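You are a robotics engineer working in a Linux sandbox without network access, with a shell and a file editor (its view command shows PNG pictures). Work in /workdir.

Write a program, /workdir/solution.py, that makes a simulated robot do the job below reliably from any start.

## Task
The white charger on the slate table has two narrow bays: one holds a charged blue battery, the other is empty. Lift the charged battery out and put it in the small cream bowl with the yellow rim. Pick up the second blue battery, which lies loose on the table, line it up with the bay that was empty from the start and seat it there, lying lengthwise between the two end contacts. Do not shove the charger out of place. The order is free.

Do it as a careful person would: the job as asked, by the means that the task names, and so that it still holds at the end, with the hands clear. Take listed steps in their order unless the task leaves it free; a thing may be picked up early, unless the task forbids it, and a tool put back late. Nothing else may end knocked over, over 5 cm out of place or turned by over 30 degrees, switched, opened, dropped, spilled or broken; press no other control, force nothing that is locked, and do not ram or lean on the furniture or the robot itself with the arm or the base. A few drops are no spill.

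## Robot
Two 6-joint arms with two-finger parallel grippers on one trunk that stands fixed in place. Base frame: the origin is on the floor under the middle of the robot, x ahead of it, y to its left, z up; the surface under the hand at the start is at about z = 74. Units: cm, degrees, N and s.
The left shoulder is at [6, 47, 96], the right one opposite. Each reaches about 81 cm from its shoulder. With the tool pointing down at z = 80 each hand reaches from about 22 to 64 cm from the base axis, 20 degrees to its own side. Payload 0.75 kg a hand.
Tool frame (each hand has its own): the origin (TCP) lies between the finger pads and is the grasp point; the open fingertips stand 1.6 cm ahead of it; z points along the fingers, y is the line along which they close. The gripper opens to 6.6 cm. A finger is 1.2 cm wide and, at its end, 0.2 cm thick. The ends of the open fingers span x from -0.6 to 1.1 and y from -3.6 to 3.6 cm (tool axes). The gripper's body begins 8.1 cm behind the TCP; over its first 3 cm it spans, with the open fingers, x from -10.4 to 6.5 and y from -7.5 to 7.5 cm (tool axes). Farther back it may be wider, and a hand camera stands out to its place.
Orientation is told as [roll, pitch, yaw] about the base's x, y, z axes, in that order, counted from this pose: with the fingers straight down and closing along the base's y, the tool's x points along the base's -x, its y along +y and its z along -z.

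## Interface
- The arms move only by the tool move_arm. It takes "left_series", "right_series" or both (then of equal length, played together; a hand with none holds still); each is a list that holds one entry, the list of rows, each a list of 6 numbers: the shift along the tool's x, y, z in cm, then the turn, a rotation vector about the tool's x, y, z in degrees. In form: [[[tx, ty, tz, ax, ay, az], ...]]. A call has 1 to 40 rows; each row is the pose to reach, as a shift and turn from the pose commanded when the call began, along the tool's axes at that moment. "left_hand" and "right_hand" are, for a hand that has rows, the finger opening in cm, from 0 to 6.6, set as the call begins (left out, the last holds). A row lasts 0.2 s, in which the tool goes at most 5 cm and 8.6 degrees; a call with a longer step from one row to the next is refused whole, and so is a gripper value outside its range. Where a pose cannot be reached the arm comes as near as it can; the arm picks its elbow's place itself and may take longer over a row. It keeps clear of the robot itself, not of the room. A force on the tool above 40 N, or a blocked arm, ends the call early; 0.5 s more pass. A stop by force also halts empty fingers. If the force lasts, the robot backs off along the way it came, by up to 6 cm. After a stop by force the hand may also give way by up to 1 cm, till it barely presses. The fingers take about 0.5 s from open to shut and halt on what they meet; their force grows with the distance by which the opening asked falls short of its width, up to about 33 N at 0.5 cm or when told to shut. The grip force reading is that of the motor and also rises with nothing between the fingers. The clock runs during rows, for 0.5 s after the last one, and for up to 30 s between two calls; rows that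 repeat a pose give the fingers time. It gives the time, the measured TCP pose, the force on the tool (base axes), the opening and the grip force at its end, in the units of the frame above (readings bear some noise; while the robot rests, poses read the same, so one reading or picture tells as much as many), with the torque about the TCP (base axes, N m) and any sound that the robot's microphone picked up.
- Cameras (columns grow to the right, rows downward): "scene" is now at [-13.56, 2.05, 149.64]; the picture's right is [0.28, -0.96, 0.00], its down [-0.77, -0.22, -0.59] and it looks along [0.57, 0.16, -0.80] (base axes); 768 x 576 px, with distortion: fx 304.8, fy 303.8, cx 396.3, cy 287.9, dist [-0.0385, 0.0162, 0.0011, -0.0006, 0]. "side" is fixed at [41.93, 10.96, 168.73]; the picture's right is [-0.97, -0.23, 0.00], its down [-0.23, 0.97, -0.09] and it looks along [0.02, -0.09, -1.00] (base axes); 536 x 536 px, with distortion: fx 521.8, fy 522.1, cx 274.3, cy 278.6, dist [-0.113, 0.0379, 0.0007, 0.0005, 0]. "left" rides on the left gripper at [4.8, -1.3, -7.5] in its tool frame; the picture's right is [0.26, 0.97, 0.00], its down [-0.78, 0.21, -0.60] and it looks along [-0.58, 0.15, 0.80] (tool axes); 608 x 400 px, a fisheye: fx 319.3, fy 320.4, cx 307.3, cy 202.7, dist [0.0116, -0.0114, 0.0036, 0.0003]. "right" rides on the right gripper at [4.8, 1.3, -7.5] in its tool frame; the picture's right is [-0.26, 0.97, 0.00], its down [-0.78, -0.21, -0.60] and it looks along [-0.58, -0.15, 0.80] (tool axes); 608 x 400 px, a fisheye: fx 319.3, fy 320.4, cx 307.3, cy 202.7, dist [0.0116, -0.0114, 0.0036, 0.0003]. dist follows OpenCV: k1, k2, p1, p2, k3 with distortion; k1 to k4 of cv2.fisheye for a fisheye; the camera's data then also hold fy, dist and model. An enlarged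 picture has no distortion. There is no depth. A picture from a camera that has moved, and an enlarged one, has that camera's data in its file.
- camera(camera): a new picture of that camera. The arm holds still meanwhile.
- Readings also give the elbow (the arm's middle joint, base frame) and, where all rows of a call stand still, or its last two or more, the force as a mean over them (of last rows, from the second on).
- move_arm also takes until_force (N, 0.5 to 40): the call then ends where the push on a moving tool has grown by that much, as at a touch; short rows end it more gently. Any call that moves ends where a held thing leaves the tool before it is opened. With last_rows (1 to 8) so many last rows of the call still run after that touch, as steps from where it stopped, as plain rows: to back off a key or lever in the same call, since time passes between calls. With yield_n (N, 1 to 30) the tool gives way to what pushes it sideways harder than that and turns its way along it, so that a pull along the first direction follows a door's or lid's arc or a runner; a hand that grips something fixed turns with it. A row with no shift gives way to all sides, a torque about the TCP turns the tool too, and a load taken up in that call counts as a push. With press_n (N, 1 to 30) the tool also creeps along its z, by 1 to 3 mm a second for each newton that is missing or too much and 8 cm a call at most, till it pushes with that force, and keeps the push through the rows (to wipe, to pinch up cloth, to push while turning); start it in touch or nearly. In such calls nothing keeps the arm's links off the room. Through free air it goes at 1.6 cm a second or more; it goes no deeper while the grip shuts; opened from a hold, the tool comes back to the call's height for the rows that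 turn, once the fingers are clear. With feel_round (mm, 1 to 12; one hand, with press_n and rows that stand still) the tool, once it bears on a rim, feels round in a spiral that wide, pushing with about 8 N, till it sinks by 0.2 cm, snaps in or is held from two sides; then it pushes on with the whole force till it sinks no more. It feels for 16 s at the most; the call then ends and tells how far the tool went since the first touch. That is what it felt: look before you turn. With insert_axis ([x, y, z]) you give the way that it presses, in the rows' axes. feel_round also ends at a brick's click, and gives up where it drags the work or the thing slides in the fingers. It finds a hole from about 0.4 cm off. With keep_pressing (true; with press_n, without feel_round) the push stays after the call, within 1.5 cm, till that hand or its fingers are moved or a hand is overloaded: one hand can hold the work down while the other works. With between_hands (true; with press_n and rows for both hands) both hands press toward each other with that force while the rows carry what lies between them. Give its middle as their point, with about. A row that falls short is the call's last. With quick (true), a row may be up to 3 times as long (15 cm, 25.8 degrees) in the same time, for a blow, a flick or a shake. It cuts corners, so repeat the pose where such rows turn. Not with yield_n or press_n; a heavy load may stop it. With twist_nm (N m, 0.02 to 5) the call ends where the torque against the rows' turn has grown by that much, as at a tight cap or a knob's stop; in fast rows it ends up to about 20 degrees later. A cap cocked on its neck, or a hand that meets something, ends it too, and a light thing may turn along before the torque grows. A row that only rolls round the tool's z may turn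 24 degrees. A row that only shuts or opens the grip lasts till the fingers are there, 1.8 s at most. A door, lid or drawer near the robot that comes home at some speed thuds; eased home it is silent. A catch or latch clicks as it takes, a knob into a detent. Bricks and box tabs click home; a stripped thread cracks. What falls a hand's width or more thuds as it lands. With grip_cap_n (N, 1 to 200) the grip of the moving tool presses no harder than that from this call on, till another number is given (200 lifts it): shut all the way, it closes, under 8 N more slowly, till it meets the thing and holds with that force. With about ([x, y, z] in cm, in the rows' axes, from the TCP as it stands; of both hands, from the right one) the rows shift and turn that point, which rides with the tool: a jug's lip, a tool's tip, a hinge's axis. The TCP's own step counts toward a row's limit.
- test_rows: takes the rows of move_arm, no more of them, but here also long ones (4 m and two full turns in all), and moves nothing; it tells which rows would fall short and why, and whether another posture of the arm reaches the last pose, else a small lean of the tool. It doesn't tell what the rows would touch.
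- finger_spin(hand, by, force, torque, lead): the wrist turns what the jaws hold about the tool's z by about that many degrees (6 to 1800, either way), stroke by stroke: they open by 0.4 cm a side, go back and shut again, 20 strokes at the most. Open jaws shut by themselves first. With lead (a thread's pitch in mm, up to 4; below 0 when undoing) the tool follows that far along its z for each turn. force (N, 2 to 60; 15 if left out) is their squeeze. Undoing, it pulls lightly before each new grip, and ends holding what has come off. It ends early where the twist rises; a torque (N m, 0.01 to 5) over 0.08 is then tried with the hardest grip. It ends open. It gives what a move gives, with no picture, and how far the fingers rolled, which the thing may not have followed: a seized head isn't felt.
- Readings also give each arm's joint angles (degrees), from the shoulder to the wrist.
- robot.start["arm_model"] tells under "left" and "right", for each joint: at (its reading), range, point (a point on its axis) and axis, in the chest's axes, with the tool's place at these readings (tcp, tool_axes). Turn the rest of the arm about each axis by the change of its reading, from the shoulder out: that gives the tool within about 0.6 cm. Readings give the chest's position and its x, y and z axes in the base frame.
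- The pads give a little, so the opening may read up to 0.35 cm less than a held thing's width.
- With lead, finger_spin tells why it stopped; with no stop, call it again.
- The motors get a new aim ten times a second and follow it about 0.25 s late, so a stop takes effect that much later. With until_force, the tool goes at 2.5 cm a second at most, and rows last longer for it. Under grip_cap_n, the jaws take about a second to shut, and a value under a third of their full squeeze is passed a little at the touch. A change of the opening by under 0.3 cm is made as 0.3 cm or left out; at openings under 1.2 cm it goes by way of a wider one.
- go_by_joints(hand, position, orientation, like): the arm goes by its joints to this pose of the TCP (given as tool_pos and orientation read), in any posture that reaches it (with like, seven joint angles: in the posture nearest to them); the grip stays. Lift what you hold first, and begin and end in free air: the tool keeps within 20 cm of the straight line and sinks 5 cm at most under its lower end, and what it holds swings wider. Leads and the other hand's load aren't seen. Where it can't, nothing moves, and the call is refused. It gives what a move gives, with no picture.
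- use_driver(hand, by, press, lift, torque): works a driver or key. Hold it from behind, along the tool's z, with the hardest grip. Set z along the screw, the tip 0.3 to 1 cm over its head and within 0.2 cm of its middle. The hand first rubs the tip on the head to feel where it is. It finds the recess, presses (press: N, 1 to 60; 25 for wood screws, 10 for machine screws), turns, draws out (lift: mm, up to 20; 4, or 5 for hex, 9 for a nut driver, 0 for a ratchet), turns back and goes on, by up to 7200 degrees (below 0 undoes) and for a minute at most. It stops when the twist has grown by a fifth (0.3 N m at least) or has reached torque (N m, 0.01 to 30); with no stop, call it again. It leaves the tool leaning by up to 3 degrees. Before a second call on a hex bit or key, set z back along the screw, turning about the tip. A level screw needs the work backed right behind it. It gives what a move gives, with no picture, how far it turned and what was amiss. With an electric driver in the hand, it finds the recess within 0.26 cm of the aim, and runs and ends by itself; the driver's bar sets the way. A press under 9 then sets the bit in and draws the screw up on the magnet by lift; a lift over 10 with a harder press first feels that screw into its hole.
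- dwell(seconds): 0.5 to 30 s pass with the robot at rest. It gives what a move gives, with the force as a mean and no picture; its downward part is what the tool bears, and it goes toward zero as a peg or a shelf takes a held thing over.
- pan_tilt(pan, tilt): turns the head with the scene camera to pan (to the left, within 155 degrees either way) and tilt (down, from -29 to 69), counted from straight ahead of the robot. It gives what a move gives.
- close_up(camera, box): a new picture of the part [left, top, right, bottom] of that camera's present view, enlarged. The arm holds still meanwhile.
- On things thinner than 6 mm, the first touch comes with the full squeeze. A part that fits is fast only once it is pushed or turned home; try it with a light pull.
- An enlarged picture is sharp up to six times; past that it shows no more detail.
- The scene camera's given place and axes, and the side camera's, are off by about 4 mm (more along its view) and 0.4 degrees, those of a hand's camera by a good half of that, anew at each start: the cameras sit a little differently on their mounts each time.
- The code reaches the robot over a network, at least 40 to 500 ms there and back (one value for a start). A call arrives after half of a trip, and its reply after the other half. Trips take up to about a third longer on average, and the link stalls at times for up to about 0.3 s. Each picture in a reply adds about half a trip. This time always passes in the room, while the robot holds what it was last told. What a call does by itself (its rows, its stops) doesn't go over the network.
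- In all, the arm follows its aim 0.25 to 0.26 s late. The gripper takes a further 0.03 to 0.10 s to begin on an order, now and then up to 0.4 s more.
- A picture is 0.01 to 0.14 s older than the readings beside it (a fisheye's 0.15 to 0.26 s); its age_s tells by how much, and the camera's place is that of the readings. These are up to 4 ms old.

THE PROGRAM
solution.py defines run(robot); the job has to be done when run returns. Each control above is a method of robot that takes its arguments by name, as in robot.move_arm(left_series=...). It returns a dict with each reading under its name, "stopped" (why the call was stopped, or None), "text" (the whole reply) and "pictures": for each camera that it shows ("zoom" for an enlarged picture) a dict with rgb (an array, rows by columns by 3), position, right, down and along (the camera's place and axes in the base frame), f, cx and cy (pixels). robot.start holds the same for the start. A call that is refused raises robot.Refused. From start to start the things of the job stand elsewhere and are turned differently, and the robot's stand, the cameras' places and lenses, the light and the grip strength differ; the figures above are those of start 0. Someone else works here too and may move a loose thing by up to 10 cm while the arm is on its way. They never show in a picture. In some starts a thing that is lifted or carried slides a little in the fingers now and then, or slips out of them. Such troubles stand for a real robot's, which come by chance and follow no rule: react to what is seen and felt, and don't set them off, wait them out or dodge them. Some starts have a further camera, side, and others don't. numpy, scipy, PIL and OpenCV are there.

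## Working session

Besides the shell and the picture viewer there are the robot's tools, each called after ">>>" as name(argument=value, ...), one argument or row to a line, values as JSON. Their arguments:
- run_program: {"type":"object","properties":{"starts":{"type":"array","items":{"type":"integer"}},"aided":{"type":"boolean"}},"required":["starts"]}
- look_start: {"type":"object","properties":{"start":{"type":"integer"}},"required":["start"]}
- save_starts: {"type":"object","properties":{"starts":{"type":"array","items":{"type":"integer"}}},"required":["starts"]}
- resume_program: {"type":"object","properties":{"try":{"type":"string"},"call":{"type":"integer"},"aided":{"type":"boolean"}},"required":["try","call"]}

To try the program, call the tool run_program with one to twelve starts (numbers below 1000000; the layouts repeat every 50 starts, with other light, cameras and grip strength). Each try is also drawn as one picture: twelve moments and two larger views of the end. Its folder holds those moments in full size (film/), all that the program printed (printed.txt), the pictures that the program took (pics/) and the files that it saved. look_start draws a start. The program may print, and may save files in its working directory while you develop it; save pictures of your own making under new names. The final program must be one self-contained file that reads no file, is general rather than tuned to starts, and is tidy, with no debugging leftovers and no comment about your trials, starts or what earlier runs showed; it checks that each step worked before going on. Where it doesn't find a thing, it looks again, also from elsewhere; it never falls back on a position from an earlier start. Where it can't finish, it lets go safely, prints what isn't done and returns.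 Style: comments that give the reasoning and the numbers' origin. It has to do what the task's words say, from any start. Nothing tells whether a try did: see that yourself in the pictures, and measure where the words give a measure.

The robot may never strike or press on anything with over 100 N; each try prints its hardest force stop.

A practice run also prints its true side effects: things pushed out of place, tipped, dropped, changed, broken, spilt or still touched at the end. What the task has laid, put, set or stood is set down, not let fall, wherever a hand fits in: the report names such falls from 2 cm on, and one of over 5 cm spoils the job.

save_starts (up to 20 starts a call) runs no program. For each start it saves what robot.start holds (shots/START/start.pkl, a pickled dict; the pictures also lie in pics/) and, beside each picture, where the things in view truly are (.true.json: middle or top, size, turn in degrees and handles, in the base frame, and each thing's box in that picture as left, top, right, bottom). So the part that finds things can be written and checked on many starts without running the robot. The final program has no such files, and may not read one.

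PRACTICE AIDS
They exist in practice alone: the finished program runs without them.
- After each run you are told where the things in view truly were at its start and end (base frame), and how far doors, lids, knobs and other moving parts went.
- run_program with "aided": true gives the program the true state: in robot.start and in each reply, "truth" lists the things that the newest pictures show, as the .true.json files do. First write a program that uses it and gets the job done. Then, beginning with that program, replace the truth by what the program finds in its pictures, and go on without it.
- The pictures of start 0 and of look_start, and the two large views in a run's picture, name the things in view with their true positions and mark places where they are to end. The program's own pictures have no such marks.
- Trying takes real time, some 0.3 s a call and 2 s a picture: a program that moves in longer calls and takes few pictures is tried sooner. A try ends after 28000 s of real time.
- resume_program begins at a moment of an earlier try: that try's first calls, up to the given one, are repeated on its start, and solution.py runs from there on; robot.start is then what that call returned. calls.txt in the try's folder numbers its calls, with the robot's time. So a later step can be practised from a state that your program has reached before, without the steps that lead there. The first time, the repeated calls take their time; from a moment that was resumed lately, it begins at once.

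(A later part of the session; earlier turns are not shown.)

```bash
cd /workdir; sed -n 420,480p src/b_vision.py; cat src/c_arm.py
```

```text
def find_cells(view, area, z):
    """The cells that lie level at about this height, the clearest first. The white end
    is taken to be the brighter one, which may be wrong on anything but the dark table."""
    blue_middle, found = (BAND_X + CELL_HALF) / 2, []
    for spot in blue_spots(view, area, z)[:6]:
        poses = [level(spot, yaw) @ frame(place=[x - blue_middle, y, 0]) for yaw, x, y in
                 corners(range(0, 180, 8), np.arange(-0.9, 1, 0.3), (-0.25, 0, 0.25))]
        likeness = cell_likeness(view, poses)
        cell = poses[np.argmax(likeness)]
        both = [cell, flipped(cell)]
        glow = bright(on_cell(view, both, (-2.1, -1.8, -1.5), (-0.3, 0, 0.3))[0]).mean(1)
        if likeness.max() > 0.4 and all(apart(cell, other) > 1.3 for _, other in found):
            found.append((likeness.max(), both[np.argmax(glow)]))
    return [cell for _, cell in sorted(found, key=lambda pair: -pair[0])]


def fit_cell(view, guess, changes, spread, either_way=False):
    """A cell's exact pose, or None. The outline is fitted from the guess, and also from
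    that one of the changes to it which suits the colours best."""
    poses = [guess @ nudged(np.eye(4), change) for change in changes]
    size = np.linalg.norm(changes / np.maximum(abs(changes).max(0), 1e-6), axis=1)
    starts = [guess, poses[np.argmax(cell_likeness(view, poses) - 0.06 * size)]]
    if either_way:
        starts.append(flipped(starts[1]))
    pose, hits, in_sight = max((fit([view], cell_outline, start, spread, 0.4) for start in starts),
                               key=lambda result: result[1])
    return pose if hits >= max(25, 0.5 * in_sight) else None


def refind_cell(view, guess, on_charger=False, either_way=False):
    """The exact pose of a cell that is within about a centimetre of the guess, or None.
    One view can mistake tilt for distance, so it keeps the guess's tilt. On the charger
    the rails blur its sides, and with them its distance, so it keeps the height too."""
    changes = corners(np.arange(-1.5, 1.6, 0.25), np.arange(-0.75, 0.8, 0.25), [0],
                      [0], [0], range(-10, 11, 5))
    spread = [0.5, 0.5, 0.01 if on_charger else 0.3, 0.01, 0.1, 6]
    return fit_cell(view, guess, changes, spread, either_way)


def find_cells_in_depth(views, area, heights):
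    """The exact poses of cells that two views show, level or not. The ends of a guess
    from one view are slid along its lines of sight until they suit the other view too."""
    fits = []
    for view in views:
        for guess in find_cells(view, area, np.median(heights)):
            tracks = [[along_sight(view, apply(guess, s * CELL_HALF * EX), z) for z in heights]
                      for s in (-1, 1)]
            poses = [rolled(frame(np.outer(unit(b - a), EX), (a + b) / 2), 0)
                     for a, b in itertools.product(*tracks)]
            best = poses[np.argmax(sum(cell_likeness(v, poses) for v in views))]
            fits += [fit(views, cell_outline, start, [0.5, 0.5, 0.5, 0.01, 6, 6], 0.4)
                     for start in (best, flipped(best))]
    cells = []
    for cell, hits, in_sight in sorted(fits, key=lambda result: -result[1]):
        if hits >= max(40, 0.5 * in_sight) and all(apart(cell, other) > 2 for other in cells):
            cells.append(cell)
    return cells
# ---- The arms -----------------------------------------------------------------------
JOINTS = [0, 1, 3, 4, 5, 6]     # waist, shoulder, elbow, forearm, wrist, roll
SHOULDER, WRIST = np.array([[0, 1, 0, 0, 0, 0], [0, 0, 0, 1, 1, 1]])
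TIP = frame(place=TIP_IN_TOOL)


def leaning(yaw, pitch):
    """Hand axes with the fingers pointing down, but leaning toward the yaw's direction."""
    return turn(EZ * yaw) @ turn(EY * -pitch) @ DOWN


def span(grip):
    """What a grip takes between the fingers: the cell's diameter, or else its length."""
    return 2 * (CELL_R if abs(grip[1, 0]) < 0.7 else CELL_HALF)


class Arm:
    """One arm with its camera. Two errors lie between a command and the fingers: friction
    makes each joint lag its aim, and each joint truly stands a little off its reading."""

    def __init__(self, robot, name, readings, both_arms):
        self.robot, self.name, self.readings, self.both_arms = robot, name, readings, both_arms
        self.side = 1 if name == "left" else -1
        model = readings["arm_model"][name]
        chest = frame(np.array(readings["chest axes"]).T, readings["chest position"])
        self.home = np.array(model["at"])[JOINTS]
        self.points = apply(chest, model["point"])[JOINTS]
        self.axes = unit(np.array(model["axis"])[JOINTS]) @ chest[:3, :3].T
        tool_axes = Rotation.from_matrix(np.array(model["tool_axes"]).T).as_matrix()
        self.home_hand = chest @ frame(tool_axes, model["tcp"]) @ TIP
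        self.low, self.high = np.array(model["range"])[JOINTS].T + [[2], [-2]]
        self.low[[2, 4]] = 30, 10   # elbow and wrist stay clear of their singular, straight poses
        self.offsets = np.zeros(6)          # true minus read angles
        self.shift = np.zeros(3)            # takes up the head camera's error
        self.calibrated = False
        self.aim, self.aim_known = self.joints + self.usual_lags(self.joints).mean(0), False
        self.held = None                    # pose of a held cell in the hand frame
        self.lens = readings["pictures"][name]
        self.camera = inv(self.hand) @ View(self.lens).pose

    def reading(self, key):
        return np.array(self.readings[f"{self.name}_{key}"])

    @property
    def joints(self):
        return self.reading("joint angles")[JOINTS]

    # -- kinematics
    def forward(self, angles):
        """The hand's pose, and how it changes per degree of each joint."""
        pose, points, axes = np.eye(4), [], []
        for point, axis, angle in zip(self.points, self.axes, angles - self.home):
            points.append(apply(pose, point))
            axes.append(pose[:3, :3] @ axis)
            rotation = turn(axis * angle)
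            pose = pose @ frame(rotation, point - rotation @ point)
        pose = pose @ self.home_hand
        return pose, np.hstack([np.radians(np.cross(axes, pose[:3, 3] - points)), axes]).T

    @property
    def slopes(self):
        return self.forward(self.joints + self.offsets)[1]

    def hand_at(self, joints):
        return shifted(self.forward(joints + self.offsets)[0], self.shift)

    def rounding(self):
        """Angles read to 0.1 degrees only, the tool's place to 0.1 mm: this is the rest."""
        return self.reading("tool_pos") - (self.forward(self.joints)[0] @ inv(TIP))[:3, 3]

    @property
    def hand(self):
        return shifted(self.hand_at(self.joints), self.rounding())

    def joints_for(self, hand, near=None):
        """The joint readings for a hand pose (Newton's method), or None if out of reach."""
        hand = shifted(hand, -self.shift)
        wrist = apply(hand @ inv(self.home_hand), self.points[4])
        if np.linalg.norm(wrist - self.points[1]) > 60:         # 60.6 with a straight elbow
            return None
        angles = (self.home if near is None else near) + self.offsets
        for _ in range(30):
            pose, slopes = self.forward(angles)
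            step = np.linalg.lstsq(slopes, change_between(pose, hand), rcond=None)[0]
            angles = wrap(angles + step * min(1, 30 / (abs(step).max() + 1e-9)))
            angles[[2, 4]] = np.maximum(angles[[2, 4]], (20, 5))
            if abs(step).max() < 0.03:
                joints = angles - self.offsets
                return joints if ((joints > self.low) & (joints < self.high)).all() else None
        return None

    def strain(self, hand):
        """0 for an easy posture, 1 or more where just enough room for corrections is left.
        The elbow counts most: near full stretch, moves and force readings get erratic."""
        joints = self.joints_for(hand)
        if joints is None:
            return np.inf
        room = np.minimum(joints - self.low, self.high - joints) - [5, 2, 8, 5, 6, 12]
        if room.min() < 0:
            return np.inf
        return np.maximum(1 - room / [20, 8, 27, 90, 25, 40], 0) ** 2 @ [1, 1, 5, 1, 1, 1]

    def correct(self, seen, true):
        """A thing that seemed to be at one pose is at another, and so is the hand. The
        blame is shared by how far off each part usually is: the wrist's joints most."""
        goal = true @ inv(seen) @ self.hand
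        doubt = np.array([0.6, 0.5, 0.5, 2.5, 2.5, 2.5, 0.6, 0.6, 0.3])
        for _ in range(3):
            slopes = np.hstack([self.slopes, np.eye(6, 3)])
            step = doubt * (np.linalg.pinv(slopes * doubt) @ change_between(self.hand, goal))
            self.offsets, self.shift = self.offsets + step[:6], self.shift + step[6:]

    # -- moving
    def usual_lags(self, joints):
        """Aim minus angle for falling and for rising angles, measured in small steps.
        Shoulder and elbow also sag, and the shoulder's friction grows with its load."""
        reach = np.linalg.norm((self.forward(joints)[0][:3, 3] - self.points[1])[:2])
        return np.array([[-0.15, -0.2 - 0.049 * reach, -0.75, -0.2, -0.25, -0.22],
                         [0.15, 0.25 - 0.011 * reach, 0.05, 0.2, 0.2, 0.22]])

    def send(self, aims, **options):
        """Command joint aims as rows, split up to keep under 5 cm and 8.6 degrees a row."""
        def tool(aim):
            return self.forward(aim)[0] @ inv(TIP)

        steps = [self.aim]
        for aim in aims:
            change = change_between(tool(steps[-1]), tool(aim))
            extra = int(max(np.linalg.norm(change[:3]) / 4.4, np.linalg.norm(change[3:]) / 7.6))
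            steps += list(np.linspace(steps[-1], aim, extra + 2)[1:])
        for first in range(1, len(steps), 40):
            origin, part = inv(tool(self.aim)), steps[first:first + 40]
            rows = [change_between(np.eye(4), origin @ tool(aim)).tolist() for aim in part]
            reply = self.robot.move_arm(**{f"{self.name}_series": [rows]}, **options)
            self.readings.update(reply)
            self.aim = part[-1]
            if reply["stopped"] or abs(self.aim - self.joints).max() > 8:
                for arm in self.both_arms:      # a stop sets both aims to the readings
                    arm.aim, arm.aim_known = arm.joints, False
                raise Trouble(f"the {self.name} arm was stopped: {reply['stopped']}")

    def drive(self, goals):
        """Go through joint readings, one a row, with each aim ahead by the joint's lag.
        A joint that is stuck beyond its usual lag keeps half the excess, to come free.
        One that is to stand still gets none, or the others' motion would shake it loose."""
        joints, aims = self.joints, []
        still = (abs(np.array(goals) - joints) <= 0.04).all(0)
        lags = np.where(still, self.usual_lags(joints).mean(0), self.aim - joints)
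        for goal in goals:
            moves = abs(goal - joints) > 0.04
            falling, rising = self.usual_lags(goal)
            needed = np.where(goal > joints, np.maximum(rising, (rising + lags) / 2),
                              np.minimum(falling, (falling + lags) / 2))
            lags, joints = np.where(moves, needed, lags), np.where(moves, goal, joints)
            aims.append(joints + lags)
        self.send(aims + 2 * aims[-1:])     # two more rows to come to rest

    def follow(self, hands):
        goals, rounding = [self.joints], self.rounding()
        for hand in hands:
            goals.append(self.joints_for(shifted(hand, -rounding), goals[-1]))
            if goals[-1] is None:
                raise Trouble(f"the {self.name} arm cannot reach along its way")
        self.drive(goals[1:])

    def move(self, goal, pace=0.6):
        """A straight move of at most pace cm a row."""
        start = self.hand
        change = change_between(start, goal)
        length = max(np.linalg.norm(change[:3]), np.linalg.norm(change[3:]) / 4)
        self.follow([nudged(start, change * share) for share in eased(length / pace)])

    def inch(self, goal, joints=SHOULDER + WRIST):
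        """A short move, or only some joints' part in it. Waist and elbow, whose friction
        would blur it, stand still, at the price of a slight tilt."""
        used, served, step = [1, 3, 4, 5], [0, 1, 2, 5], np.zeros(6)
        step[used] = np.linalg.solve(self.slopes[np.ix_(served, used)],
                                     change_between(self.hand, goal)[served])
        step *= joints
        self.drive([self.joints + step * share for share in eased(abs(step).max() / 0.6)])

    def above(self, goal, height):
        """The pose from which the shoulder alone brings the hand down to the goal. That is
        the surest way down, as the wrist's joints stick and slip by 0.7 mm or so."""
        return nudged(goal, self.slopes[:, 1] / self.slopes[2, 1] * height)

    def is_above(self, goal, along, across):
        """Whether that way would end within so much of the goal, along and across the cell."""
        miss = change_between(self.above(goal, self.hand[2, 3] - goal[2, 3]), self.hand)
        x, y, _ = miss[:3] @ turn(EZ * heading(goal[:3, 0]))
        return abs(x) < along and abs(y) < across and abs(miss[5]) < 1.5

    def line_up(self, goal, along, across):
        for _ in range(6):
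            if self.is_above(goal, along, across):
                break
            self.inch(goal, WRIST)

    def settle_aim(self):
        """Rows are relative to the last aim, which is unknown at first and after a stop.
        One absolute move, on the spot and in free air, makes it known."""
        if not self.aim_known:
            tool = self.forward(self.aim)[0] @ inv(TIP)
            angles = Rotation.from_matrix(tool[:3, :3] @ DOWN).as_euler("xyz", degrees=True)
            self.readings.update(self.robot.go_by_joints(
                hand=self.name, position=tool[:3, 3].tolist(), orientation=angles.tolist(),
                like=self.reading("joint angles").tolist()))
            self.aim_known = True

    def set_fingers(self, opening):
        self.send([self.aim], **{f"{self.name}_hand": opening})

    def loosen(self):
        self.held = None
        self.set_fingers(min(max(self.reading("opening"), 2 * CELL_R) + PLAY, WIDE_OPEN))

    def holds(self):
        """Whether the fingers are shut on the cell; the pads give by up to 0.35."""
        return self.held is not None and -0.55 < self.reading("opening") - span(self.held) < 0.35

    def note_hold(self, cell):
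        self.held = rolled(inv(self.hand) @ cell, 0, up=-EZ)

    # -- seeing
    def solids(self):
        """The fingers. Their pads give, so on a cell they stand wider than they read."""
        return finger_solids(self.hand, max(self.reading("opening"), 2 * CELL_R + 0.02))

    def look(self, zoom_on=None):
        """A new view from the hand, enlarged on the given points if there are any."""
        pose = self.hand @ self.camera
        if zoom_on is None:
            picture = self.robot.camera(camera=self.name)["pictures"][self.name]
        else:
            box = View(self.lens, pose).box_round(zoom_on, square=True)
            picture = self.robot.close_up(camera=self.name, box=box)["pictures"]["zoom"]
        return View(picture, pose, self.solids())

    def calibrate_camera(self):
        """The camera sits some 2 mm off its given place. Its view of the fingers tells how."""
        view = self.look()
        view.solids = []
        hand, hits, _ = fit([view], finger_outline, self.hand, [0.2, 0.2, 0.25, 0.3, 0.3, 0.3], 0.8)
        if hits >= 50:
            self.camera = inv(hand) @ view.pose
        return hits >= 50
```

```bash
cd /workdir; sed -n 1,340p src/d_job.py
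```

```text
# ---- Grips and postures ---------------------------------------------------------------
# Points on the underside of the gripper's body and on its camera.
BODY = np.vstack([corners(np.linspace(-10.7, 6.2, 8), np.linspace(-7.5, 7.5, 7), [-9.7]),
                  corners((3.5, 6.0), (-2.8, 0, 2.8), [-8.4])])


def finger_backs(hand, opening):
    """Points on the outer sides of the fingers, from halfway up to past their knuckles."""
    sections = ((-1.3, 1.0), 1.25, -2.25), ((-2.05, 1.5), 3.4, -4.5), ((-2.05, 1.5), 3.7, -7)
    return apply(hand, np.vstack([corners(xs, (-opening / 2 - y, opening / 2 + y), [z])
                                  for xs, y, z in sections]))


def finger_ends(hand, opening):
    reach = opening / 2 + TIP_THICK
    return apply(hand, corners((-TIP_HALF, TIP_HALF), (-reach, reach), [0]))


def cell_bottom(cell):
    return apply(cell, corners(np.linspace(-CELL_HALF, CELL_HALF, 3), [0], [0])) - EZ * CELL_R


def grip_for(yaw, pitch, along=0):
    """A cell's pose in a hand that leans along it. The lower corner of the fingers' ends
    comes 0.45 past the axis: well round the cell, yet short of the table."""
    lean = np.sin(np.radians(pitch))
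    place = turn(EZ * yaw) @ [0.6 * lean + along, 0, TIP_HALF * abs(lean) - 0.45]
    return inv(frame(leaning(yaw, pitch), place))


def lean_cost(pitch):
    """A slight lean suits the arms best. Past 30 degrees the camera sees a cell almost end on."""
    return ((pitch - 10) / 30) ** 2 + 0.4 * max(pitch - 30, 0)


# Grips as (cost, grip). The odd ones, off the middle or by the ends, get a cell out of a
# tight spot and onto the open table.
GRIPS = [(lean_cost(pitch), grip_for(yaw, pitch))
         for pitch in (*range(5, 46, 5), 0, -10, -20, -30) for yaw in (0, 180)]
ODD_GRIPS = [(2 + lean_cost(pitch), grip_for(yaw, pitch, along))
             for pitch in (10, 20, 30, 40, -10) for yaw in (0, 180) for along in (-1.3, 1.3)
             ] + [(4, grip_for(yaw, 0)) for yaw in (90, -90)]
DETOUR, END_FIRST, REVERSED, BRUSHING = 3, 7, 8, 30     # the costs of these drawbacks


def backed(hand, distance):
    return hand @ frame(place=EZ * -distance)


def kept_above(hand, z, opening):
    """The hand, raised as far as it takes to keep its fingers above a height."""
    return shifted(hand, EZ * max(0, z - finger_ends(hand, opening)[:, 2].min()))


def with_rolls(cell, rolls, easy_roll, cost=0):
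    """Ways to hold a round cell at one pose, as (cost, cell pose)."""
    return [(cost + (roll / easy_roll) ** 2, rolled(cell, roll)) for roll in rolls]


def set_downs(place, yaw, cost=0):
    """Ways to set a cell down: level or, for one that sits badly in the fingers, end first."""
    ways = []
    for tilt in (0, 15, -15):
        raised = place + EZ * CELL_HALF * abs(np.sin(np.radians(tilt)))
        cell = level(raised, yaw) @ frame(turn(EY * tilt))
        ways += with_rolls(cell, (-12, 0, 12), 17, cost + END_FIRST * (tilt != 0))
    return ways


# ---- The job --------------------------------------------------------------------------
class Job:
    def __init__(self, robot):
        self.robot = robot
        self.arms, readings = [], dict(robot.start)
        self.arms += [Arm(robot, name, readings, self.arms) for name in ("left", "right")]
        self.whole_pictures = dict(robot.start["pictures"])     # for the cameras' data
        self.charger = self.bowl = None
        self.bay = None         # the loose cell's goal, in the charger frame
        self.cells = {"charged": None, "loose": None}       # where they were last seen
        self.bystander = None   # the pose of the cell that is not being handled
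        self.missing = set(self.cells)
        self.false_alarms = []
        self.failed_grips = []
        self.round = 0

    def other(self, arm):
        return self.arms[arm is self.arms[0]]

    # -- what stands where
    def on_charger(self, points, margin=0.0):
        local = apply(inv(self.charger), points)
        return (abs(local[..., :2]) < np.add(CHARGER_HALF, margin)).all(-1)

    def ground(self, points, spare=1.5):
        """The height of whatever is under the points, or at most spare to their side."""
        heights = np.full(len(points), CORD_H if self.charger is None or self.bowl is None else 0.0)
        if self.bowl is not None:
            r = np.linalg.norm(points[:, :2] - self.bowl[:2, 3], axis=1)
            wall = BOWL_FLOOR + (BOWL_H - BOWL_FLOOR) * np.minimum(r / (BOWL_R - 1), 1) ** 2
            heights = np.maximum(heights, wall * (r < BOWL_R + spare))
        if self.charger is not None:
            heights = np.maximum(heights, (CHARGER_H + CONTACT_H) * self.on_charger(points, spare))
        if self.bystander is not None:
            r = np.linalg.norm(points[:, :2] - self.bystander[:2, 3], axis=1)
            top = self.bystander[2, 3] + CELL_R - TABLE_Z
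            heights = np.maximum(heights, top * (r < CELL_HALF + spare))
        return np.where(points[:, 0] < DECK_X + max(spare, 0.5), DECK_Z, TABLE_Z + heights)

    def clearance(self, points, spare=1.5):
        return (points[:, 2] - self.ground(points, spare)).min()

    def behind_charger(self, points):
        """Where the cord may be."""
        x, y, _ = apply(inv(self.charger), points).T
        return (x > CHARGER_HALF[0]) & (x < 25) & (abs(y) < 8)

    def bay_of(self, cell):
        """The pose of the bay, in the charger frame, in which the cell is seated, or None."""
        local = inv(self.charger) @ cell
        bay = level([BAY_X, np.copysign(BAY_Y, local[1, 3]), CELL_R], 0)
        # The ends have 0.3 of play sideways. Resting on a contact lifts one by 1.2.
        straight = (abs(local[1:3, 0]) * 2 * CELL_HALF < 0.6).all()
        inside = (abs(local[:3, 3] - bay[:3, 3]) < [0.4, 0.35, 0.28]).all()
        return bay if straight and inside else None

    def in_bowl(self, cell):
        """In the bowl a cell rolls to the middle. One further out lies under the rim."""
        return apart(cell, self.bowl) < 0.6 * BOWL_R

    def done(self, name):
        if name in self.missing:
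            return False
        if name == "charged":
            return self.in_bowl(self.cells[name])
        bay = self.bay_of(self.cells[name])
        return bay is not None and apart(bay, self.bay) < 1

    # -- getting about
    def travel(self, arm, goal, margin=4.0, pace=3.0):
        """Rise to a margin above all that is on the way, cross over and come down."""
        start, first, last = arm.hand, arm.joints, arm.joints_for(goal)
        if last is None:
            raise Trouble(f"the {arm.name} arm cannot reach its goal")
        way = goal[:3, 3] - start[:3, 3]
        rows = max(np.linalg.norm(way) / pace, abs(last - first).max() / (2.4 * pace))
        if rows < 0.5:
            return arm.move(goal)
        path, lifts, opening = [], [], arm.reading("opening")
        for share in [0, *eased(rows)]:
            # Turning as the joints would keeps the roll joint within its range.
            hand = frame(arm.hand_at(first + (last - first) * share)[:3, :3],
                         start[:3, 3] + way * share)
            points = np.vstack([apply(hand, BODY), finger_backs(hand, opening),
                                finger_ends(hand, opening)]
                               + ([] if arm.held is None else [cell_bottom(hand @ arm.held)]))
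            room = self.clearance(points)
            if self.charger is not None:
                over_cord = points[self.behind_charger(points), 2] - TABLE_Z - CORD_H + margin
                room = min([room, *over_cord])
            path.append(hand)
            lifts.append(max(0, margin - room))
        lifts = maximum_filter1d(lifts, 5)      # the arm cuts corners by a row or two
        lifts = np.minimum(np.maximum.accumulate(lifts), np.maximum.accumulate(lifts[::-1])[::-1])
        hands, height = [], 0
        for hand, lift in zip(path, lifts):
            steps = int(abs(lift - height) / pace) + 1
            hands += [shifted(hand, EZ * z) for z in np.linspace(height, lift, steps + 1)[1:]]
            height = lift
        arm.follow(hands + [shifted(goal, EZ * height * (1 - share))
                            for share in eased(height / 1.0) if height])

    def bring(self, arm, cell):
        """Carry the held cell to a pose, and low, in case it slips. One that falls on the
        charger's edges rolls far, so the way leads round the charger's front and crosses
        its top lengthwise only."""
        stops = [arm.hand @ arm.held, cell]
        way = np.linspace(stops[0][:3, 3], cell[:3, 3], 20)
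        if apart(*stops) > 2.5 and self.on_charger(way, CELL_HALF).any():
            front = -CHARGER_HALF[0] - CELL_HALF - 1.8
            backs = [min(front - (inv(self.charger) @ stop)[0, 3], 0) for stop in stops]
            stops[1:1] = [shifted(stop, self.charger[:3, 0] * back)
                          for stop, back in zip(stops, backs) if back < -1]
        for start, stop in zip(stops, stops[1:]):
            hand = stop @ inv(arm.held)
            if stop is cell or arm.strain(hand) < np.inf:
                # Heights are best known at the charger, where the hand takes its bearings.
                close = self.on_charger(np.array([start, stop])[:, :3, 3]).any()
                self.travel(arm, hand, *((0.9, 1.2) if close else (1.8, 1.8)))

    def park(self, arm):
        """High and to the side, out of the way of the other arm and of the head camera."""
        spot = frame(DOWN, [36, 36 * arm.side, 104])
        if abs(change_between(arm.hand, spot)).max() > 6:
            self.travel(arm, spot)
        arm.settle_aim()

    def tightness(self, hand, opening):
        """The cost of little room beside the fingers. They may, at worst, brush a thing."""
        backs = finger_backs(hand, opening)
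        for spare, cost in (1.5, 0), (1.1, 0.3), (0.7, 1.2), (0.3, 3), (-0.6, BRUSHING):
            if self.clearance(backs, spare) > 0.3:
                return cost
        return np.inf

    def meets_contact(self, hand, grip):
        """Whether the last centimetre of a finger, open or shut, comes close to a contact."""
        sections = ((-0.6, 0, 0.6), 0.45, 0), ((-0.85, 0, 0.7), 0.85, -0.9)
        points = np.vstack([corners(xs, span(grip) / 2 + np.array([0, y]), [z]) * [1, s, 1]
                            for xs, y, z in sections for s in (1, -1)])
        x, y, z = apply(inv(self.charger) @ hand, points).T
        return ((abs(abs(x - BAY_X) - BAY_HALF[0] - WALL / 2) < WALL / 2 + 0.3)
                & (abs(abs(y) - BAY_Y) < BAY_HALF[1] + 0.15) & (z < CONTACT_H + 0.2)).any()

    def cheapest(self, arm, held, goals):
        """Of the (cost, cell pose) goals, the best one for this arm and grip."""
        best = np.inf, None
        for cost, cell in sorted(goals, key=lambda goal: goal[0]):
            if cost >= best[0]:
                break
            hand = cell @ inv(held)
            room = self.clearance(apply(hand, BODY))
            cost += max(0, 1 - room / 3) if room > 0.7 else np.inf
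            if not self.on_charger(cell[:3, 3]):
                cost += self.tightness(hand, span(held) + PLAY)
            elif self.meets_contact(hand, held):
                continue
            elif hand[:3, 0] @ self.charger[:3, 0] > 0:
                cost += 4       # the camera would miss the display, its best landmark
            for height, weight in (0, 1), (5, 0.5):
                if cost < best[0]:
                    cost += weight * arm.strain(shifted(hand, EZ * height))
            best = min(best, (cost, cell), key=lambda goal: goal[0])
        return best

    def goal_for(self, arm, goals):
        goal = self.cheapest(arm, arm.held, goals)[1]
        if goal is None:
            raise Trouble("the cell cannot be put down the way it is held")
        return goal

    # -- looking
    def overview(self, camera):
        """The work area, enlarged from one of the fixed cameras."""
        whole = View(self.whole_pictures[camera])
        box = whole.box_round(corners(*WORK_AREA, (TABLE_Z, TABLE_Z + BOWL_H)), square=False)
        return View(self.robot.close_up(camera=camera, box=box)["pictures"]["zoom"])

    def overviews(self):
        """Views of the table: from the fixed cameras, then from the hands, high up."""
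        for camera in ("scene", "side"):
            if camera in self.whole_pictures:
                for arm in self.arms:
                    self.park(arm)
                yield self.overview(camera)
        for arm in self.arms:
            for x, y, yaw in ((22, 26, 0), (24, 6, 0), (40, 14, -40), (48, 28, -20), (40, 22, -130)):
                self.travel(arm, frame(leaning(yaw * arm.side, 0), [x + 6, y * arm.side, 94]))
                yield arm.look()
            self.park(arm)

    def bowl_has_moved(self):
        """A glance with the head camera. If an arm hides the bowl, nothing is learnt."""
        bowl = find_bowl(self.overview("scene"), around(self.bowl[:3, 3], 12))
        if bowl is None or apart(bowl, self.bowl) < 2:
            return False
        self.bowl = bowl
        return True

    def solids(self):
        return self.arms[0].solids() + self.arms[1].solids() + bay_solids(self.charger)

    def take_bearings(self, arm, view, search=False):
        """Fit the charger in a hand's view. That tells where the hand truly is or, if
        this is known already and the difference is large, where the charger has gone."""
        seen = None
        if arm.calibrated:
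            view.solids = self.solids() + [cell_solid(a.hand @ a.held) for a in self.arms
                                           if a.held is not None]
            seen = fit_charger(view, [self.charger], [0.5, 0.5, 0.5, 2, 2, 2], 0.7, least=40)
        if seen is None and search:
            view.solids = arm.solids()
            seen = find_charger(view, around(self.charger[:3, 3], 20))
        if seen is not None and not arm.calibrated:
            if (abs(change_between(seen, self.charger)) > [5, 5, 5, 12, 12, 12]).any():
                seen = None     # twice what the joints' errors can explain
        if seen is not None:
            if arm.calibrated and apart(seen, self.charger) > 1.2:
                self.charger_is_at(seen[:3, 3], heading(seen[:3, 0]))
            arm.correct(seen, self.charger)
            arm.calibrated = True
        view.pose, view.solids = arm.hand @ arm.camera, self.solids()
        return seen is not None

    def charger_is_at(self, place, yaw):
        charger = level([*place[:2], TABLE_Z + CHARGER_H], yaw)
        for name, cell in self.cells.items():
            if cell is not None and self.on_charger(cell[:3, 3]):
                self.cells[name] = charger @ inv(self.charger) @ cell
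        self.charger = charger

    def look(self, arm):
        view = arm.look()
        if self.on_charger(arm.hand[:3, 3], 1):
            self.take_bearings(arm, view)
        view.solids = self.solids()
        return view

    def inspect(self, arm):
        """An enlarged view of the charger from the arm's side, with bearings taken."""
        middle, posts = apply(self.charger, [BAY_X / 2, 0, 0]), []
        slant = (0, 0, 15, -15)[self.round % 4]     # what keeps failing may work from elsewhere
        for across, off_square in itertools.product((90, -90), range(-45, 46, 15)):
            # From 30 cm and 42 degrees up, the sight passes under the other gripper's body.
            yaw = heading(self.charger[:3, 0]) + across + off_square
            rotation = leaning(yaw, 33)
            eye = middle + turn(EZ * yaw) @ [-22.3, 0, 20.1]
            post = frame(rotation, eye - rotation @ arm.camera[:3, 3])
            posts.append((arm.strain(post) + ((off_square - slant) / 15) ** 2, post))
        cost, post = min(posts, key=lambda option: option[0])
        if cost == np.inf:
            raise Trouble(f"the {arm.name} camera cannot get a view of the charger")
        if abs(change_between(arm.hand, post)).max() > 6:
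            self.travel(arm, post)
        # Uncalibrated, the camera may be 6 degrees off, which is 3 cm at this distance.
        for spare in (1 if arm.calibrated else 4, 10):
            half_x, half_y = np.add(CHARGER_HALF, spare)
            box = corners((-half_x, half_x), (-half_y, half_y), (0, 3))
            view = arm.look(apply(self.charger, box))
            if self.take_bearings(arm, view, search=True):
                return view
        raise Trouble("the charger is not where it was")

    def cells_on_charger(self):
        """Seen from both sides: a cell that has slipped may lie aslant on rails or
        contacts, or lean from the charger's edge down to the table."""
        views = [self.inspect(arm) for arm in self.arms]
        heights = self.charger[2, 3] + CELL_R + np.r_[-CHARGER_H, -1, 0:CONTACT_H:4j]
        cells = find_cells_in_depth(views, around(self.charger[:3, 3], 9), heights)
        return [cell for cell in cells if cell[2, 3] > TABLE_Z + CELL_R + 0.4]
```

```bash
cd /workdir; sed -n 340,670p src/d_job.py; cat dev/trace.py
```

```text
    def cells_elsewhere(self, view):
        """The cells on the table or in the bowl. From afar, a glint may pass for one."""
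        for cell in find_cells(view, WORK_AREA, TABLE_Z + CELL_R):
            if self.on_charger(along_sight(view, cell[:3, 3], cell[2, 3] + CHARGER_H)):
                continue
            if self.in_bowl(cell):
                cell[:3, 3] = along_sight(view, cell[:3, 3], cell[2, 3] + BOWL_FLOOR)
            if view.lens.get("model") == "fisheye":
                if refind_cell(view, cell, either_way=True) is not None:
                    yield cell
            elif all(apart(cell, spot) > 2 for spot in self.false_alarms):
                yield cell

    def survey(self):
        """Find everything afresh, with more and more views until it is found."""
        for_charger, for_bowl, for_cells = itertools.tee(self.overviews(), 3)
        for view in for_charger:
            seen = find_charger(view, WORK_AREA)
            if seen is not None:    # a picture tells direction better than distance
                top = along_sight(view, seen[:3, 3], TABLE_Z + CHARGER_H)
                self.charger_is_at(top, heading(seen[:3, 0]))
                break
        else:
            raise Trouble("the charger is nowhere to be seen")
        for view in for_bowl:
            bowl = find_bowl(view, WORK_AREA)
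            if bowl is not None:
                self.bowl = bowl
                break
        else:
            raise Trouble("the bowl is nowhere to be seen")
        cells = self.cells_on_charger()
        while len(cells) < 2 and (view := next(for_cells, None)):
            for cell in self.cells_elsewhere(view):
                if all(apart(cell, other) > 3 for other in cells):
                    cells.append(cell)
        self.tell_apart(cells[:2])

    def tell_apart(self, cells):
        """The cells look alike. At first the charged one is the one in a bay; later each
        is the one nearer to where it was last seen or held."""
        if self.bay is None:
            bays = [self.bay_of(cell) for cell in cells]
            if len(cells) < 2 or bays[0] is None or bays[1] is not None:
                raise Trouble("there is not one cell in a bay and one on the table")
            self.bay = level(bays[0][:3, 3] * [1, -1, 1],
                             180 * (cells[0][:3, 0] @ self.charger[:3, 0] < 0))
            names = "charged", "loose"
        else:
            names = min(itertools.permutations(self.cells, len(cells)), key=lambda names: sum(
                apart(self.cells[name], cell) for name, cell in zip(names, cells)))
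        self.cells.update(zip(names, cells))
        self.missing = set(self.cells) - set(names)

    def cell_near(self, arm, expected, radius=0):
        """The exact pose of the cell that is expected here, or at most radius away."""
        view, guesses, on_charger = self.look(arm), [expected], self.on_charger(expected[:3, 3])
        if radius:
            found = find_cells(view, around(expected[:3, 3], radius + 4), expected[2, 3])
            guesses = [cell for cell in sorted(found, key=lambda cell: apart(cell, expected))
                       if not self.on_charger(cell[:3, 3])
                       and apart(cell, self.bystander) > 2.5] + guesses
        for guess in guesses:
            cell = refind_cell(view, guess, on_charger, radius > 0)
            if cell is not None and apart(cell, expected) < radius + 2:
                return cell
        if on_charger:      # measured from both sides, and the charger gives the bearings
            return expected
        raise Trouble("the cell is not where it was expected")

    def check_hold(self, arm):
        """Measure how the cell sits in the fingers, where it may have slid or swung."""
        if not arm.holds():
            raise Trouble("the cell is not in the fingers")
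        view = self.look(arm)
        changes = corners(np.arange(-1.5, 1.6, 0.25), [0], (-0.4, 0, 0.4),
                          [0], range(-30, 31, 6), [0])
        cell = fit_cell(view, arm.hand @ arm.held, changes, [0.5, 0.1, 0.4, 0.01, 8, 2])
        if cell is not None:
            arm.note_hold(cell)
        return view

    def watch(self, arm):
        """The held cell's pose in the charger frame. Its own hand looks along it, the
        other hand across it, and both take their bearings from the charger."""
        across, along = self.inspect(self.other(arm)), self.check_hold(arm)
        across.solids = self.solids()
        cell, hits, in_sight = fit([along, across], cell_outline, arm.hand @ arm.held,
                                   [0.3, 0.2, 0.3, 0.01, 4, 2], 0.25)
        if hits < 0.4 * in_sight:
            raise Trouble("the held cell cannot be made out")
        arm.note_hold(cell)
        return inv(self.charger) @ cell

    # -- where a cell may go, as lists of (cost, cell pose)
    def final_goals(self, name):
        """The bowl's middle, or the bay: the same way round as the charged cell lay."""
        if name == "charged":
            place = self.bowl[:3, 3] + EZ * (BOWL_FLOOR + CELL_R)
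            return [goal for yaw in range(0, 360, 20) for goal in set_downs(place, yaw)]
        return [goal for yaw, cost in ((0, 0), (180, REVERSED)) for goal in with_rolls(
            self.charger @ self.bay @ level([0, 0, 0], yaw), range(-20, 21, 5), 10, cost)]

    def table_goals(self, name):
        """Free spots that both arms reach, rated by how well the cell can go on from there."""
        spots = [spot for spot in corners(range(30, 43, 2), range(-14, 15, 2), [TABLE_Z + CELL_R])
                 if self.ground(spot + 5 * unit(corners((-1, 0, 1), (-1, 0, 1), [0]))).max()
                 == TABLE_Z]
        spots.sort(key=lambda spot: max(np.linalg.norm(spot - arm.points[1]) for arm in self.arms))
        final, goals = self.final_goals(name), []
        ways_on = sorted(((cost + self.cheapest(arm, grip, final)[0], arm, grip)
                          for cost, grip in GRIPS for arm in self.arms),
                         key=lambda way: way[0])[:10]
        for spot, yaw in itertools.product(spots[:5], range(0, 360, 30)):
            cell, best = level(spot, yaw), BRUSHING
            for cost, arm, grip in ways_on:
                if cost < best:
                    best = min(best, cost + self.cheapest(arm, grip, self.picks(cell))[0])
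            goals += set_downs(spot, yaw, DETOUR + best)
        return goals

    def picks(self, cell):
        if not self.on_charger(cell[:3, 3]):
            return with_rolls(cell, range(-25, 26, 5), 12)
        # Down between the rails, the lower finger of a rolled hand meets its rail too soon.
        most = 6 if cell[2, 3] < self.charger[2, 3] + RAIL_H + 0.5 else 20
        return with_rolls(cell, range(-most, most + 1, 2), most / 2.4)

    def plan(self, cell, goals, grips):
        """The cost of the best way from the cell to a goal, and its arm, grip and roll."""
        best, picks = (np.inf, None), self.picks(cell)
        for (grip_cost, grip), arm in itertools.product(grips, self.arms):
            cost, pick = self.cheapest(arm, grip, picks)
            cost += grip_cost + 0.5 * sum(arm is a and grip is g for a, g in self.failed_grips)
            if cost < best[0]:
                cost += self.cheapest(arm, grip, goals)[0]
            if cost < best[0]:
                best = cost, (arm, grip, rotvec_of(rolled(cell, 0)[:3, :3].T @ pick[:3, :3])[0])
        return best

    # -- handling
    def pick(self, name, arm, grip, roll):
        """Close in on the cell, looking anew at each step. False if things have moved."""
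        expected = self.cells[name]
        in_bay = self.on_charger(expected[:3, 3])
        opening = span(grip) + (0.47 if in_bay else PLAY)       # 0.47: over the rails' middles

        def hand_at(cell):
            floor = self.charger[2, 3] + RAIL_H if in_bay else cell[2, 3] - CELL_R
            return kept_above(rolled(cell, roll) @ inv(grip), floor, opening)

        arm.set_fingers(opening)
        self.travel(arm, backed(hand_at(expected), 6))
        try:
            cell = self.cell_near(arm, expected, 0 if in_bay else 11)
        except Trouble:
            self.false_alarms.append(expected)
            raise
        self.cells[name] = cell
        turned = cell[:3, 0] @ expected[:3, 0] < np.cos(np.radians(10))
        if self.bowl_has_moved() or turned or apart(cell, expected) > 2.5:
            return False
        for height in (2.8, 1.7):           # the fingers pass the cell's top at about 1.1
            arm.move(arm.above(hand_at(cell), height))
            cell = self.cell_near(arm, cell)
        arm.line_up(hand_at(cell), 0.3, 0.07)
        # The rails leave only 0.2 of the cell's lower half, and so does the table to a rolled
        # hand. Then the fingers are to rest on them, with a newton or so.
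        press = 0.2 if in_bay or abs(roll) > 12 else 0.05
        for _ in range(4):
            arm.inch(shifted(hand_at(cell), EZ * -press), SHOULDER)
            with contextlib.suppress(Trouble):      # glare may hide it; the grip will tell
                cell = self.cell_near(arm, cell)
            if not arm.is_above(hand_at(cell), 0.6, (opening - span(grip)) / 2 - 0.04):
                arm.inch(arm.above(hand_at(cell), 0.7))
                arm.line_up(hand_at(cell), 0.3, 0.07)
            elif arm.hand[2, 3] - hand_at(cell)[2, 3] < 0.07:
                break
        arm.note_hold(cell)
        arm.held[1, 3] = 0      # the fingers centre it
        arm.set_fingers(0)
        if not arm.holds():
            raise Trouble("the fingers did not shut on the cell")
        arm.inch(shifted(arm.hand, EZ * 2.2))
        self.check_hold(arm)
        return True

    def release(self, arm):
        """Open just wide enough to come free, and rise."""
        cell = arm.hand @ arm.held
        arm.loosen()
        arm.inch(shifted(arm.hand, EZ * 4))
        return cell

    def seat(self, name, arm):
        """Line the cell up above the contacts, lower it between them and let go."""
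        goal = inv(self.charger) @ self.goal_for(arm, self.final_goals(name))

        def hand_for(height):
            return shifted(self.charger @ goal, EZ * height) @ inv(arm.held)

        self.bring(arm, hand_for(CONTACT_H + 1.5) @ arm.held)
        highest = 0     # it may sink once it has been lined up, and on only if it gains
        for _ in range(12):
            ends = cell_bottom(self.watch(arm))[:, 2]
            if ends.max() < CONTACT_H - 0.15 and np.ptp(ends) < 0.6:
                break           # both ends are down between the contacts
            entry = hand_for(CONTACT_H - 0.3)
            free = np.ptp(ends) < 0.3 and ends.min() < highest
            if free and arm.is_above(entry, 0.08 if ends.max() > CONTACT_H else 0.15, 0.2):
                # Fingers that open on the rails would drag the charger along.
                floor = self.charger[2, 3] + RAIL_H + 0.3
                clear = kept_above(hand_for(0.1), floor, 2 * CELL_R + PLAY)
                arm.inch(arm.above(entry, min(clear[2, 3] - entry[2, 3], -0.1)), SHOULDER)
                highest = ends.min() - 0.05
                continue
            if not free or ends.min() < CONTACT_H + 0.3:
                arm.move(arm.above(entry, 1.3), pace=0.3)
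            arm.line_up(entry, 0.05, 0.12)
            highest = CONTACT_H + 1.4
        else:
            raise Trouble("the cell does not go into the bay")
        self.cells[name] = self.release(arm)

    def put_in_bowl(self, name, arm):
        goal = self.goal_for(arm, self.final_goals(name))
        self.bring(arm, shifted(goal, EZ * (BOWL_H + 1.5)))
        view = self.check_hold(arm)
        view.solids.append(cell_solid(arm.hand @ arm.held))
        bowl = find_bowl(view, around(self.bowl[:3, 3], 12))
        if bowl is None:
            raise Trouble("the bowl is not where it was")
        self.bowl = bowl
        goal = self.goal_for(arm, self.final_goals(name))
        self.bring(arm, shifted(goal, EZ * 0.1))
        self.cells[name] = self.release(arm)
        self.cells[name] = self.cell_near(arm, self.cells[name], 4)

    def lay_down(self, name, arm, goals):
        """Set the cell on the table. The soft arm allows aiming 0.2 too low, to be sure."""
        goal = self.goal_for(arm, self.table_goals(name) if self.bowl_has_moved() else goals)
        self.bring(arm, shifted(goal, EZ * 1.8))
        self.check_hold(arm)
        arm.move(shifted(goal, EZ * -0.2) @ inv(arm.held), pace=0.4)
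        self.cells[name] = self.release(arm)
        self.cells[name] = self.cell_near(arm, self.cells[name], 4)

    def carry(self, name):
        """Take a cell to its goal, and return True, or else to a handier spot."""
        cell, spots = self.cells[name], self.table_goals(name)
        direct = self.plan(cell, self.final_goals(name), GRIPS)
        detour = self.plan(cell, spots, GRIPS + ODD_GRIPS)
        plan = direct[1] if direct[0] < detour[0] else detour[1]
        if plan is None:
            raise Trouble(f"the {name} cell is out of reach")
        arm = plan[0]
        if name == "loose" and plan is direct[1]:
            self.inspect(self.other(arm))
        else:
            self.park(self.other(arm))
        try:
            if not self.pick(name, *plan):
                return False
            if plan is detour[1]:
                self.lay_down(name, arm, spots)
                return False
            (self.seat if name == "loose" else self.put_in_bowl)(name, arm)
            return True
        except (Trouble, self.robot.Refused):
            self.failed_grips.append(plan[:2])
            self.let_go(name, arm)
            raise

    def let_go(self, name, arm):
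        """After trouble: never drop a cell that is still held, but lay it on the table."""
        if arm.held is not None:
            self.cells[name] = arm.hand @ arm.held
            if arm.holds():
                with contextlib.suppress(Trouble, self.robot.Refused):
                    arm.move(shifted(arm.hand, EZ * 2))
                    arm.settle_aim()
                    self.lay_down(name, arm, self.table_goals(name))
        if arm.held is not None:
            arm.loosen()

    def prepare(self):
        self.robot.pan_tilt(pan=0, tilt=52)     # at the middle of the work area
        self.whole_pictures.update(self.robot.camera(camera="scene")["pictures"])
        for arm in self.arms:
            if arm.reading("opening") < WIDE_OPEN - 0.1:
                arm.set_fingers(WIDE_OPEN)
            if not arm.calibrate_camera():
                self.park(arm)
                arm.calibrate_camera()

    def work(self):
        """One round: look at everything, then do what is left. True if nothing was."""
        self.survey()
        left = [name for name in self.cells if not self.done(name) and name not in self.missing]
        for name in left:
            self.bystander, = (cell for other, cell in self.cells.items() if other != name)
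            if not any(self.carry(name) for _ in range(5)):
                raise Trouble(f"the {name} cell does not get to its goal")
        if self.missing:
            raise Trouble(f"the {min(self.missing)} cell is nowhere to be seen")
        return not left


def run(robot):
    job = Job(robot)
    job.prepare()
    for job.round in range(12):
        try:
            if job.work():
                break
        except (Trouble, robot.Refused) as trouble:
            print(f"Looking again: {trouble}.")
    for arm in job.arms:
        with contextlib.suppress(Trouble, robot.Refused):
            job.park(arm)
    for name, goal in (("loose", "seated in the empty bay"), ("charged", "in the bowl")):
        print(f"{'Done' if job.done(name) else 'NOT DONE'}: the {name} cell {goal}.")
# ---- development wrapper: logs only ----
import pickle, time
_run = run
def run(robot):
    np.set_printoptions(precision=2,suppress=True,linewidth=200,floatmode='fixed',sign=' ')
    f=open('dev.txt','w'); state={'n':0,'truth':None,'t':0}; moves=[]; views=[]; thumbs=[]
    def P(*a): print(f"{state['t']:6.1f}",*a,file=f,flush=True)
    def ps(p): return 'None' if p is None else f"{p[:3,3]} h{heading(p[:3,0]):.1f} t{np.degrees(np.arcsin(p[2,0])):.1f}"
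    class R:
        start=robot.start; Refused=robot.Refused
        def __getattr__(s,k):
            def call(**kw):
                o=getattr(robot,k)(**kw); state['n']+=1; state['t']=o.get('time_s',state['t'])
                if o.get('stopped'): P('STOPPED',o['stopped'])
                for c,p in (o.get('pictures') or {}).items(): p['n']=state['n']
                if o.get('truth') and o.get('pictures'):
                    P('      truth',[(t['centre'],t['yaw'],t['tilt']) for t in o['truth'] if t['name'].startswith('rech')],[(t['name'][-4:],t['centre'][:2]) for t in o['truth'] if t['name'].endswith(('bowl','charger'))])
                return o
            return call
    g=globals(); _fit=fit
    def fit2(vs,outline,guess,spread,reach):
        pose,hits,n=_fit(vs,outline,guess,spread,reach); v=vs[-1]
        P(f"    fit#{v.lens.get('n')} {outline.__name__[:-8]}{'2'*(len(vs)>1)} {hits}/{n}",ps(pose),'moved',change_between(guess,pose))
        e=apply(inv(pose),v.eye); pts=apply(pose,outline(e,e)[0]); px=v.pixels(pts); seen=v.sees(pts)
        lo=px.min(0); hi=px.max(0); c=(lo+hi)/2; h=max((hi-lo).max()*0.62,20); k=150/h
        im=cv2.warpAffine(np.ascontiguousarray(v.lens['rgb'][:,:,::-1]),np.array([[k,0,150-k*c[0]],[0,k,150-k*c[1]]]),(300,300),flags=cv2.INTER_CUBIC)
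        for q,s in zip(px,seen): cv2.circle(im,tuple(int(x) for x in ((q-c)*k+150)*16),14,(0,255,0) if s else (0,0,255),-1,cv2.LINE_AA,4)
        cv2.putText(im,f"#{v.lens.get('n')} {hits}/{n}",(3,14),0,0.5,(0,255,255),1); thumbs.append(im)
        return pose,hits,n
    g['fit']=fit2
    _vi=View.__init__
    def vi(s,picture,pose=None,solids=()):
        _vi(s,picture,pose,solids)
        if 'n' in picture: views.append((picture['n'],s))
    View.__init__=vi
    _fb=find_bowl
    def fb(v,a):
        b=_fb(v,a); P(f"    bowl#{v.lens.get('n')}",ps(b)); return b
    g['find_bowl']=fb
    _fc=find_cells
    def fc(v,a,z):
        c=_fc(v,a,z); P(f"    cells#{v.lens.get('n')}",[ps(x)+f" L{cell_likeness(v,[x])[0]:.2f}" for x in c]); return c
    g['find_cells']=fc
    def wrapm(cls,name,show):
        old=getattr(cls,name)
        def new(s,*a,**k):
            t0=time.process_time()
            if cls is Job and name in('survey','carry','seat','put_in_bowl','lay_down','pick','let_go'): P(name.upper(),*[x if isinstance(x,str) else x.name for x in a if isinstance(x,(str,Arm))],*([f"{a[2][:3,0]} pitch {np.degrees(np.arcsin(abs(a[2][2,0]))):.0f} roll {a[3]:.0f} at {ps(s.cells[a[0]])}"] if name=='pick' else []))
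            try: r=old(s,*a,**k)
            except Exception as e:
                if name in('carry','survey'): P('TROUBLE',repr(e))
                raise
            if show: P(' ',name,show(s,r,*a,**k),f'({time.process_time()-t0:.1f}s)' if time.process_time()-t0>1 else '')
            return r
        setattr(cls,name,new)
    wrapm(Arm,'move',lambda s,r,goal,**k:f"{s.name} err {change_between(goal,s.hand)}")
    wrapm(Arm,'inch',lambda s,r,goal,j=SHOULDER+WRIST:f"{s.name} {'S'*j[1]+'W'*j[3]} err {change_between(s.above(goal,s.hand[2,3]-goal[2,3]) if j.sum()<4 else goal,s.hand)} dz {s.hand[2,3]-goal[2,3]:.2f} F {s.reading('ft_force')}")
    wrapm(Job,'travel',lambda s,r,arm,goal,*a:f"{arm.name} to {goal[:3,3]} err {change_between(goal,arm.hand)} q {arm.joints.round().astype(int)}")
    wrapm(Arm,'correct',lambda s,r,a,b:f"{s.name} by {change_between(a,b)} off {s.offsets} shift {s.shift}")
    wrapm(Arm,'set_fingers',lambda s,r,o:f"{s.name} {o} -> {s.reading('opening')} F {s.reading('finger_force')}")
    wrapm(Job,'check_hold',lambda s,r,arm:f"held {arm.held[:3,3]} axis {arm.held[:3,0]} open {arm.reading('opening')}")
    wrapm(Job,'watch',lambda s,r,arm:f"in bay frame {ps(inv(level(s.bay[:3,3],0))@r)} held {arm.held[:3,3]} {arm.held[:3,0]}")
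    wrapm(Job,'plan',lambda s,r,cell,goals,*a:'None' if r[1] is None else f"cost {r[0]:.1f} {r[1][0].name} grip axis {r[1][1][:3,0]} pitch {np.degrees(np.arcsin(abs(r[1][1][2,0]))):.0f} roll {r[1][2]:.0f}")
    wrapm(Job,'survey',lambda s,r:f"charger {ps(s.charger)} bowl {ps(s.bowl)} "+' '.join(f'{k} {ps(v)}' for k,v in s.cells.items())+f' missing {s.missing}')
    for n in('carry','seat','put_in_bowl','lay_down','pick','let_go'): wrapm(Job,n,None)
    _drive=Arm.drive
    def drive(s,goals):
        q0,a0,t0=s.joints,s.aim,state['t']; _drive(s,goals); moves.append((s.name,q0,a0,np.array(goals),s.aim,s.joints,t0,state['t']))
    Arm.drive=drive
    try: _run(R())
    finally:
        pickle.dump(dict(moves=moves,views=[(n,v.pose,v.solids) for n,v in views]),open('dev.pkl','wb'))
        while len(thumbs)%6: thumbs.append(np.zeros((300,300,3),np.uint8))
        for k in range(0,len(thumbs),24):
            t=thumbs[k:k+24]; cv2.imwrite(f'fits{k//24}.png',np.vstack([np.hstack(t[i:i+6]) for i in range(0,len(t),6)]))
```

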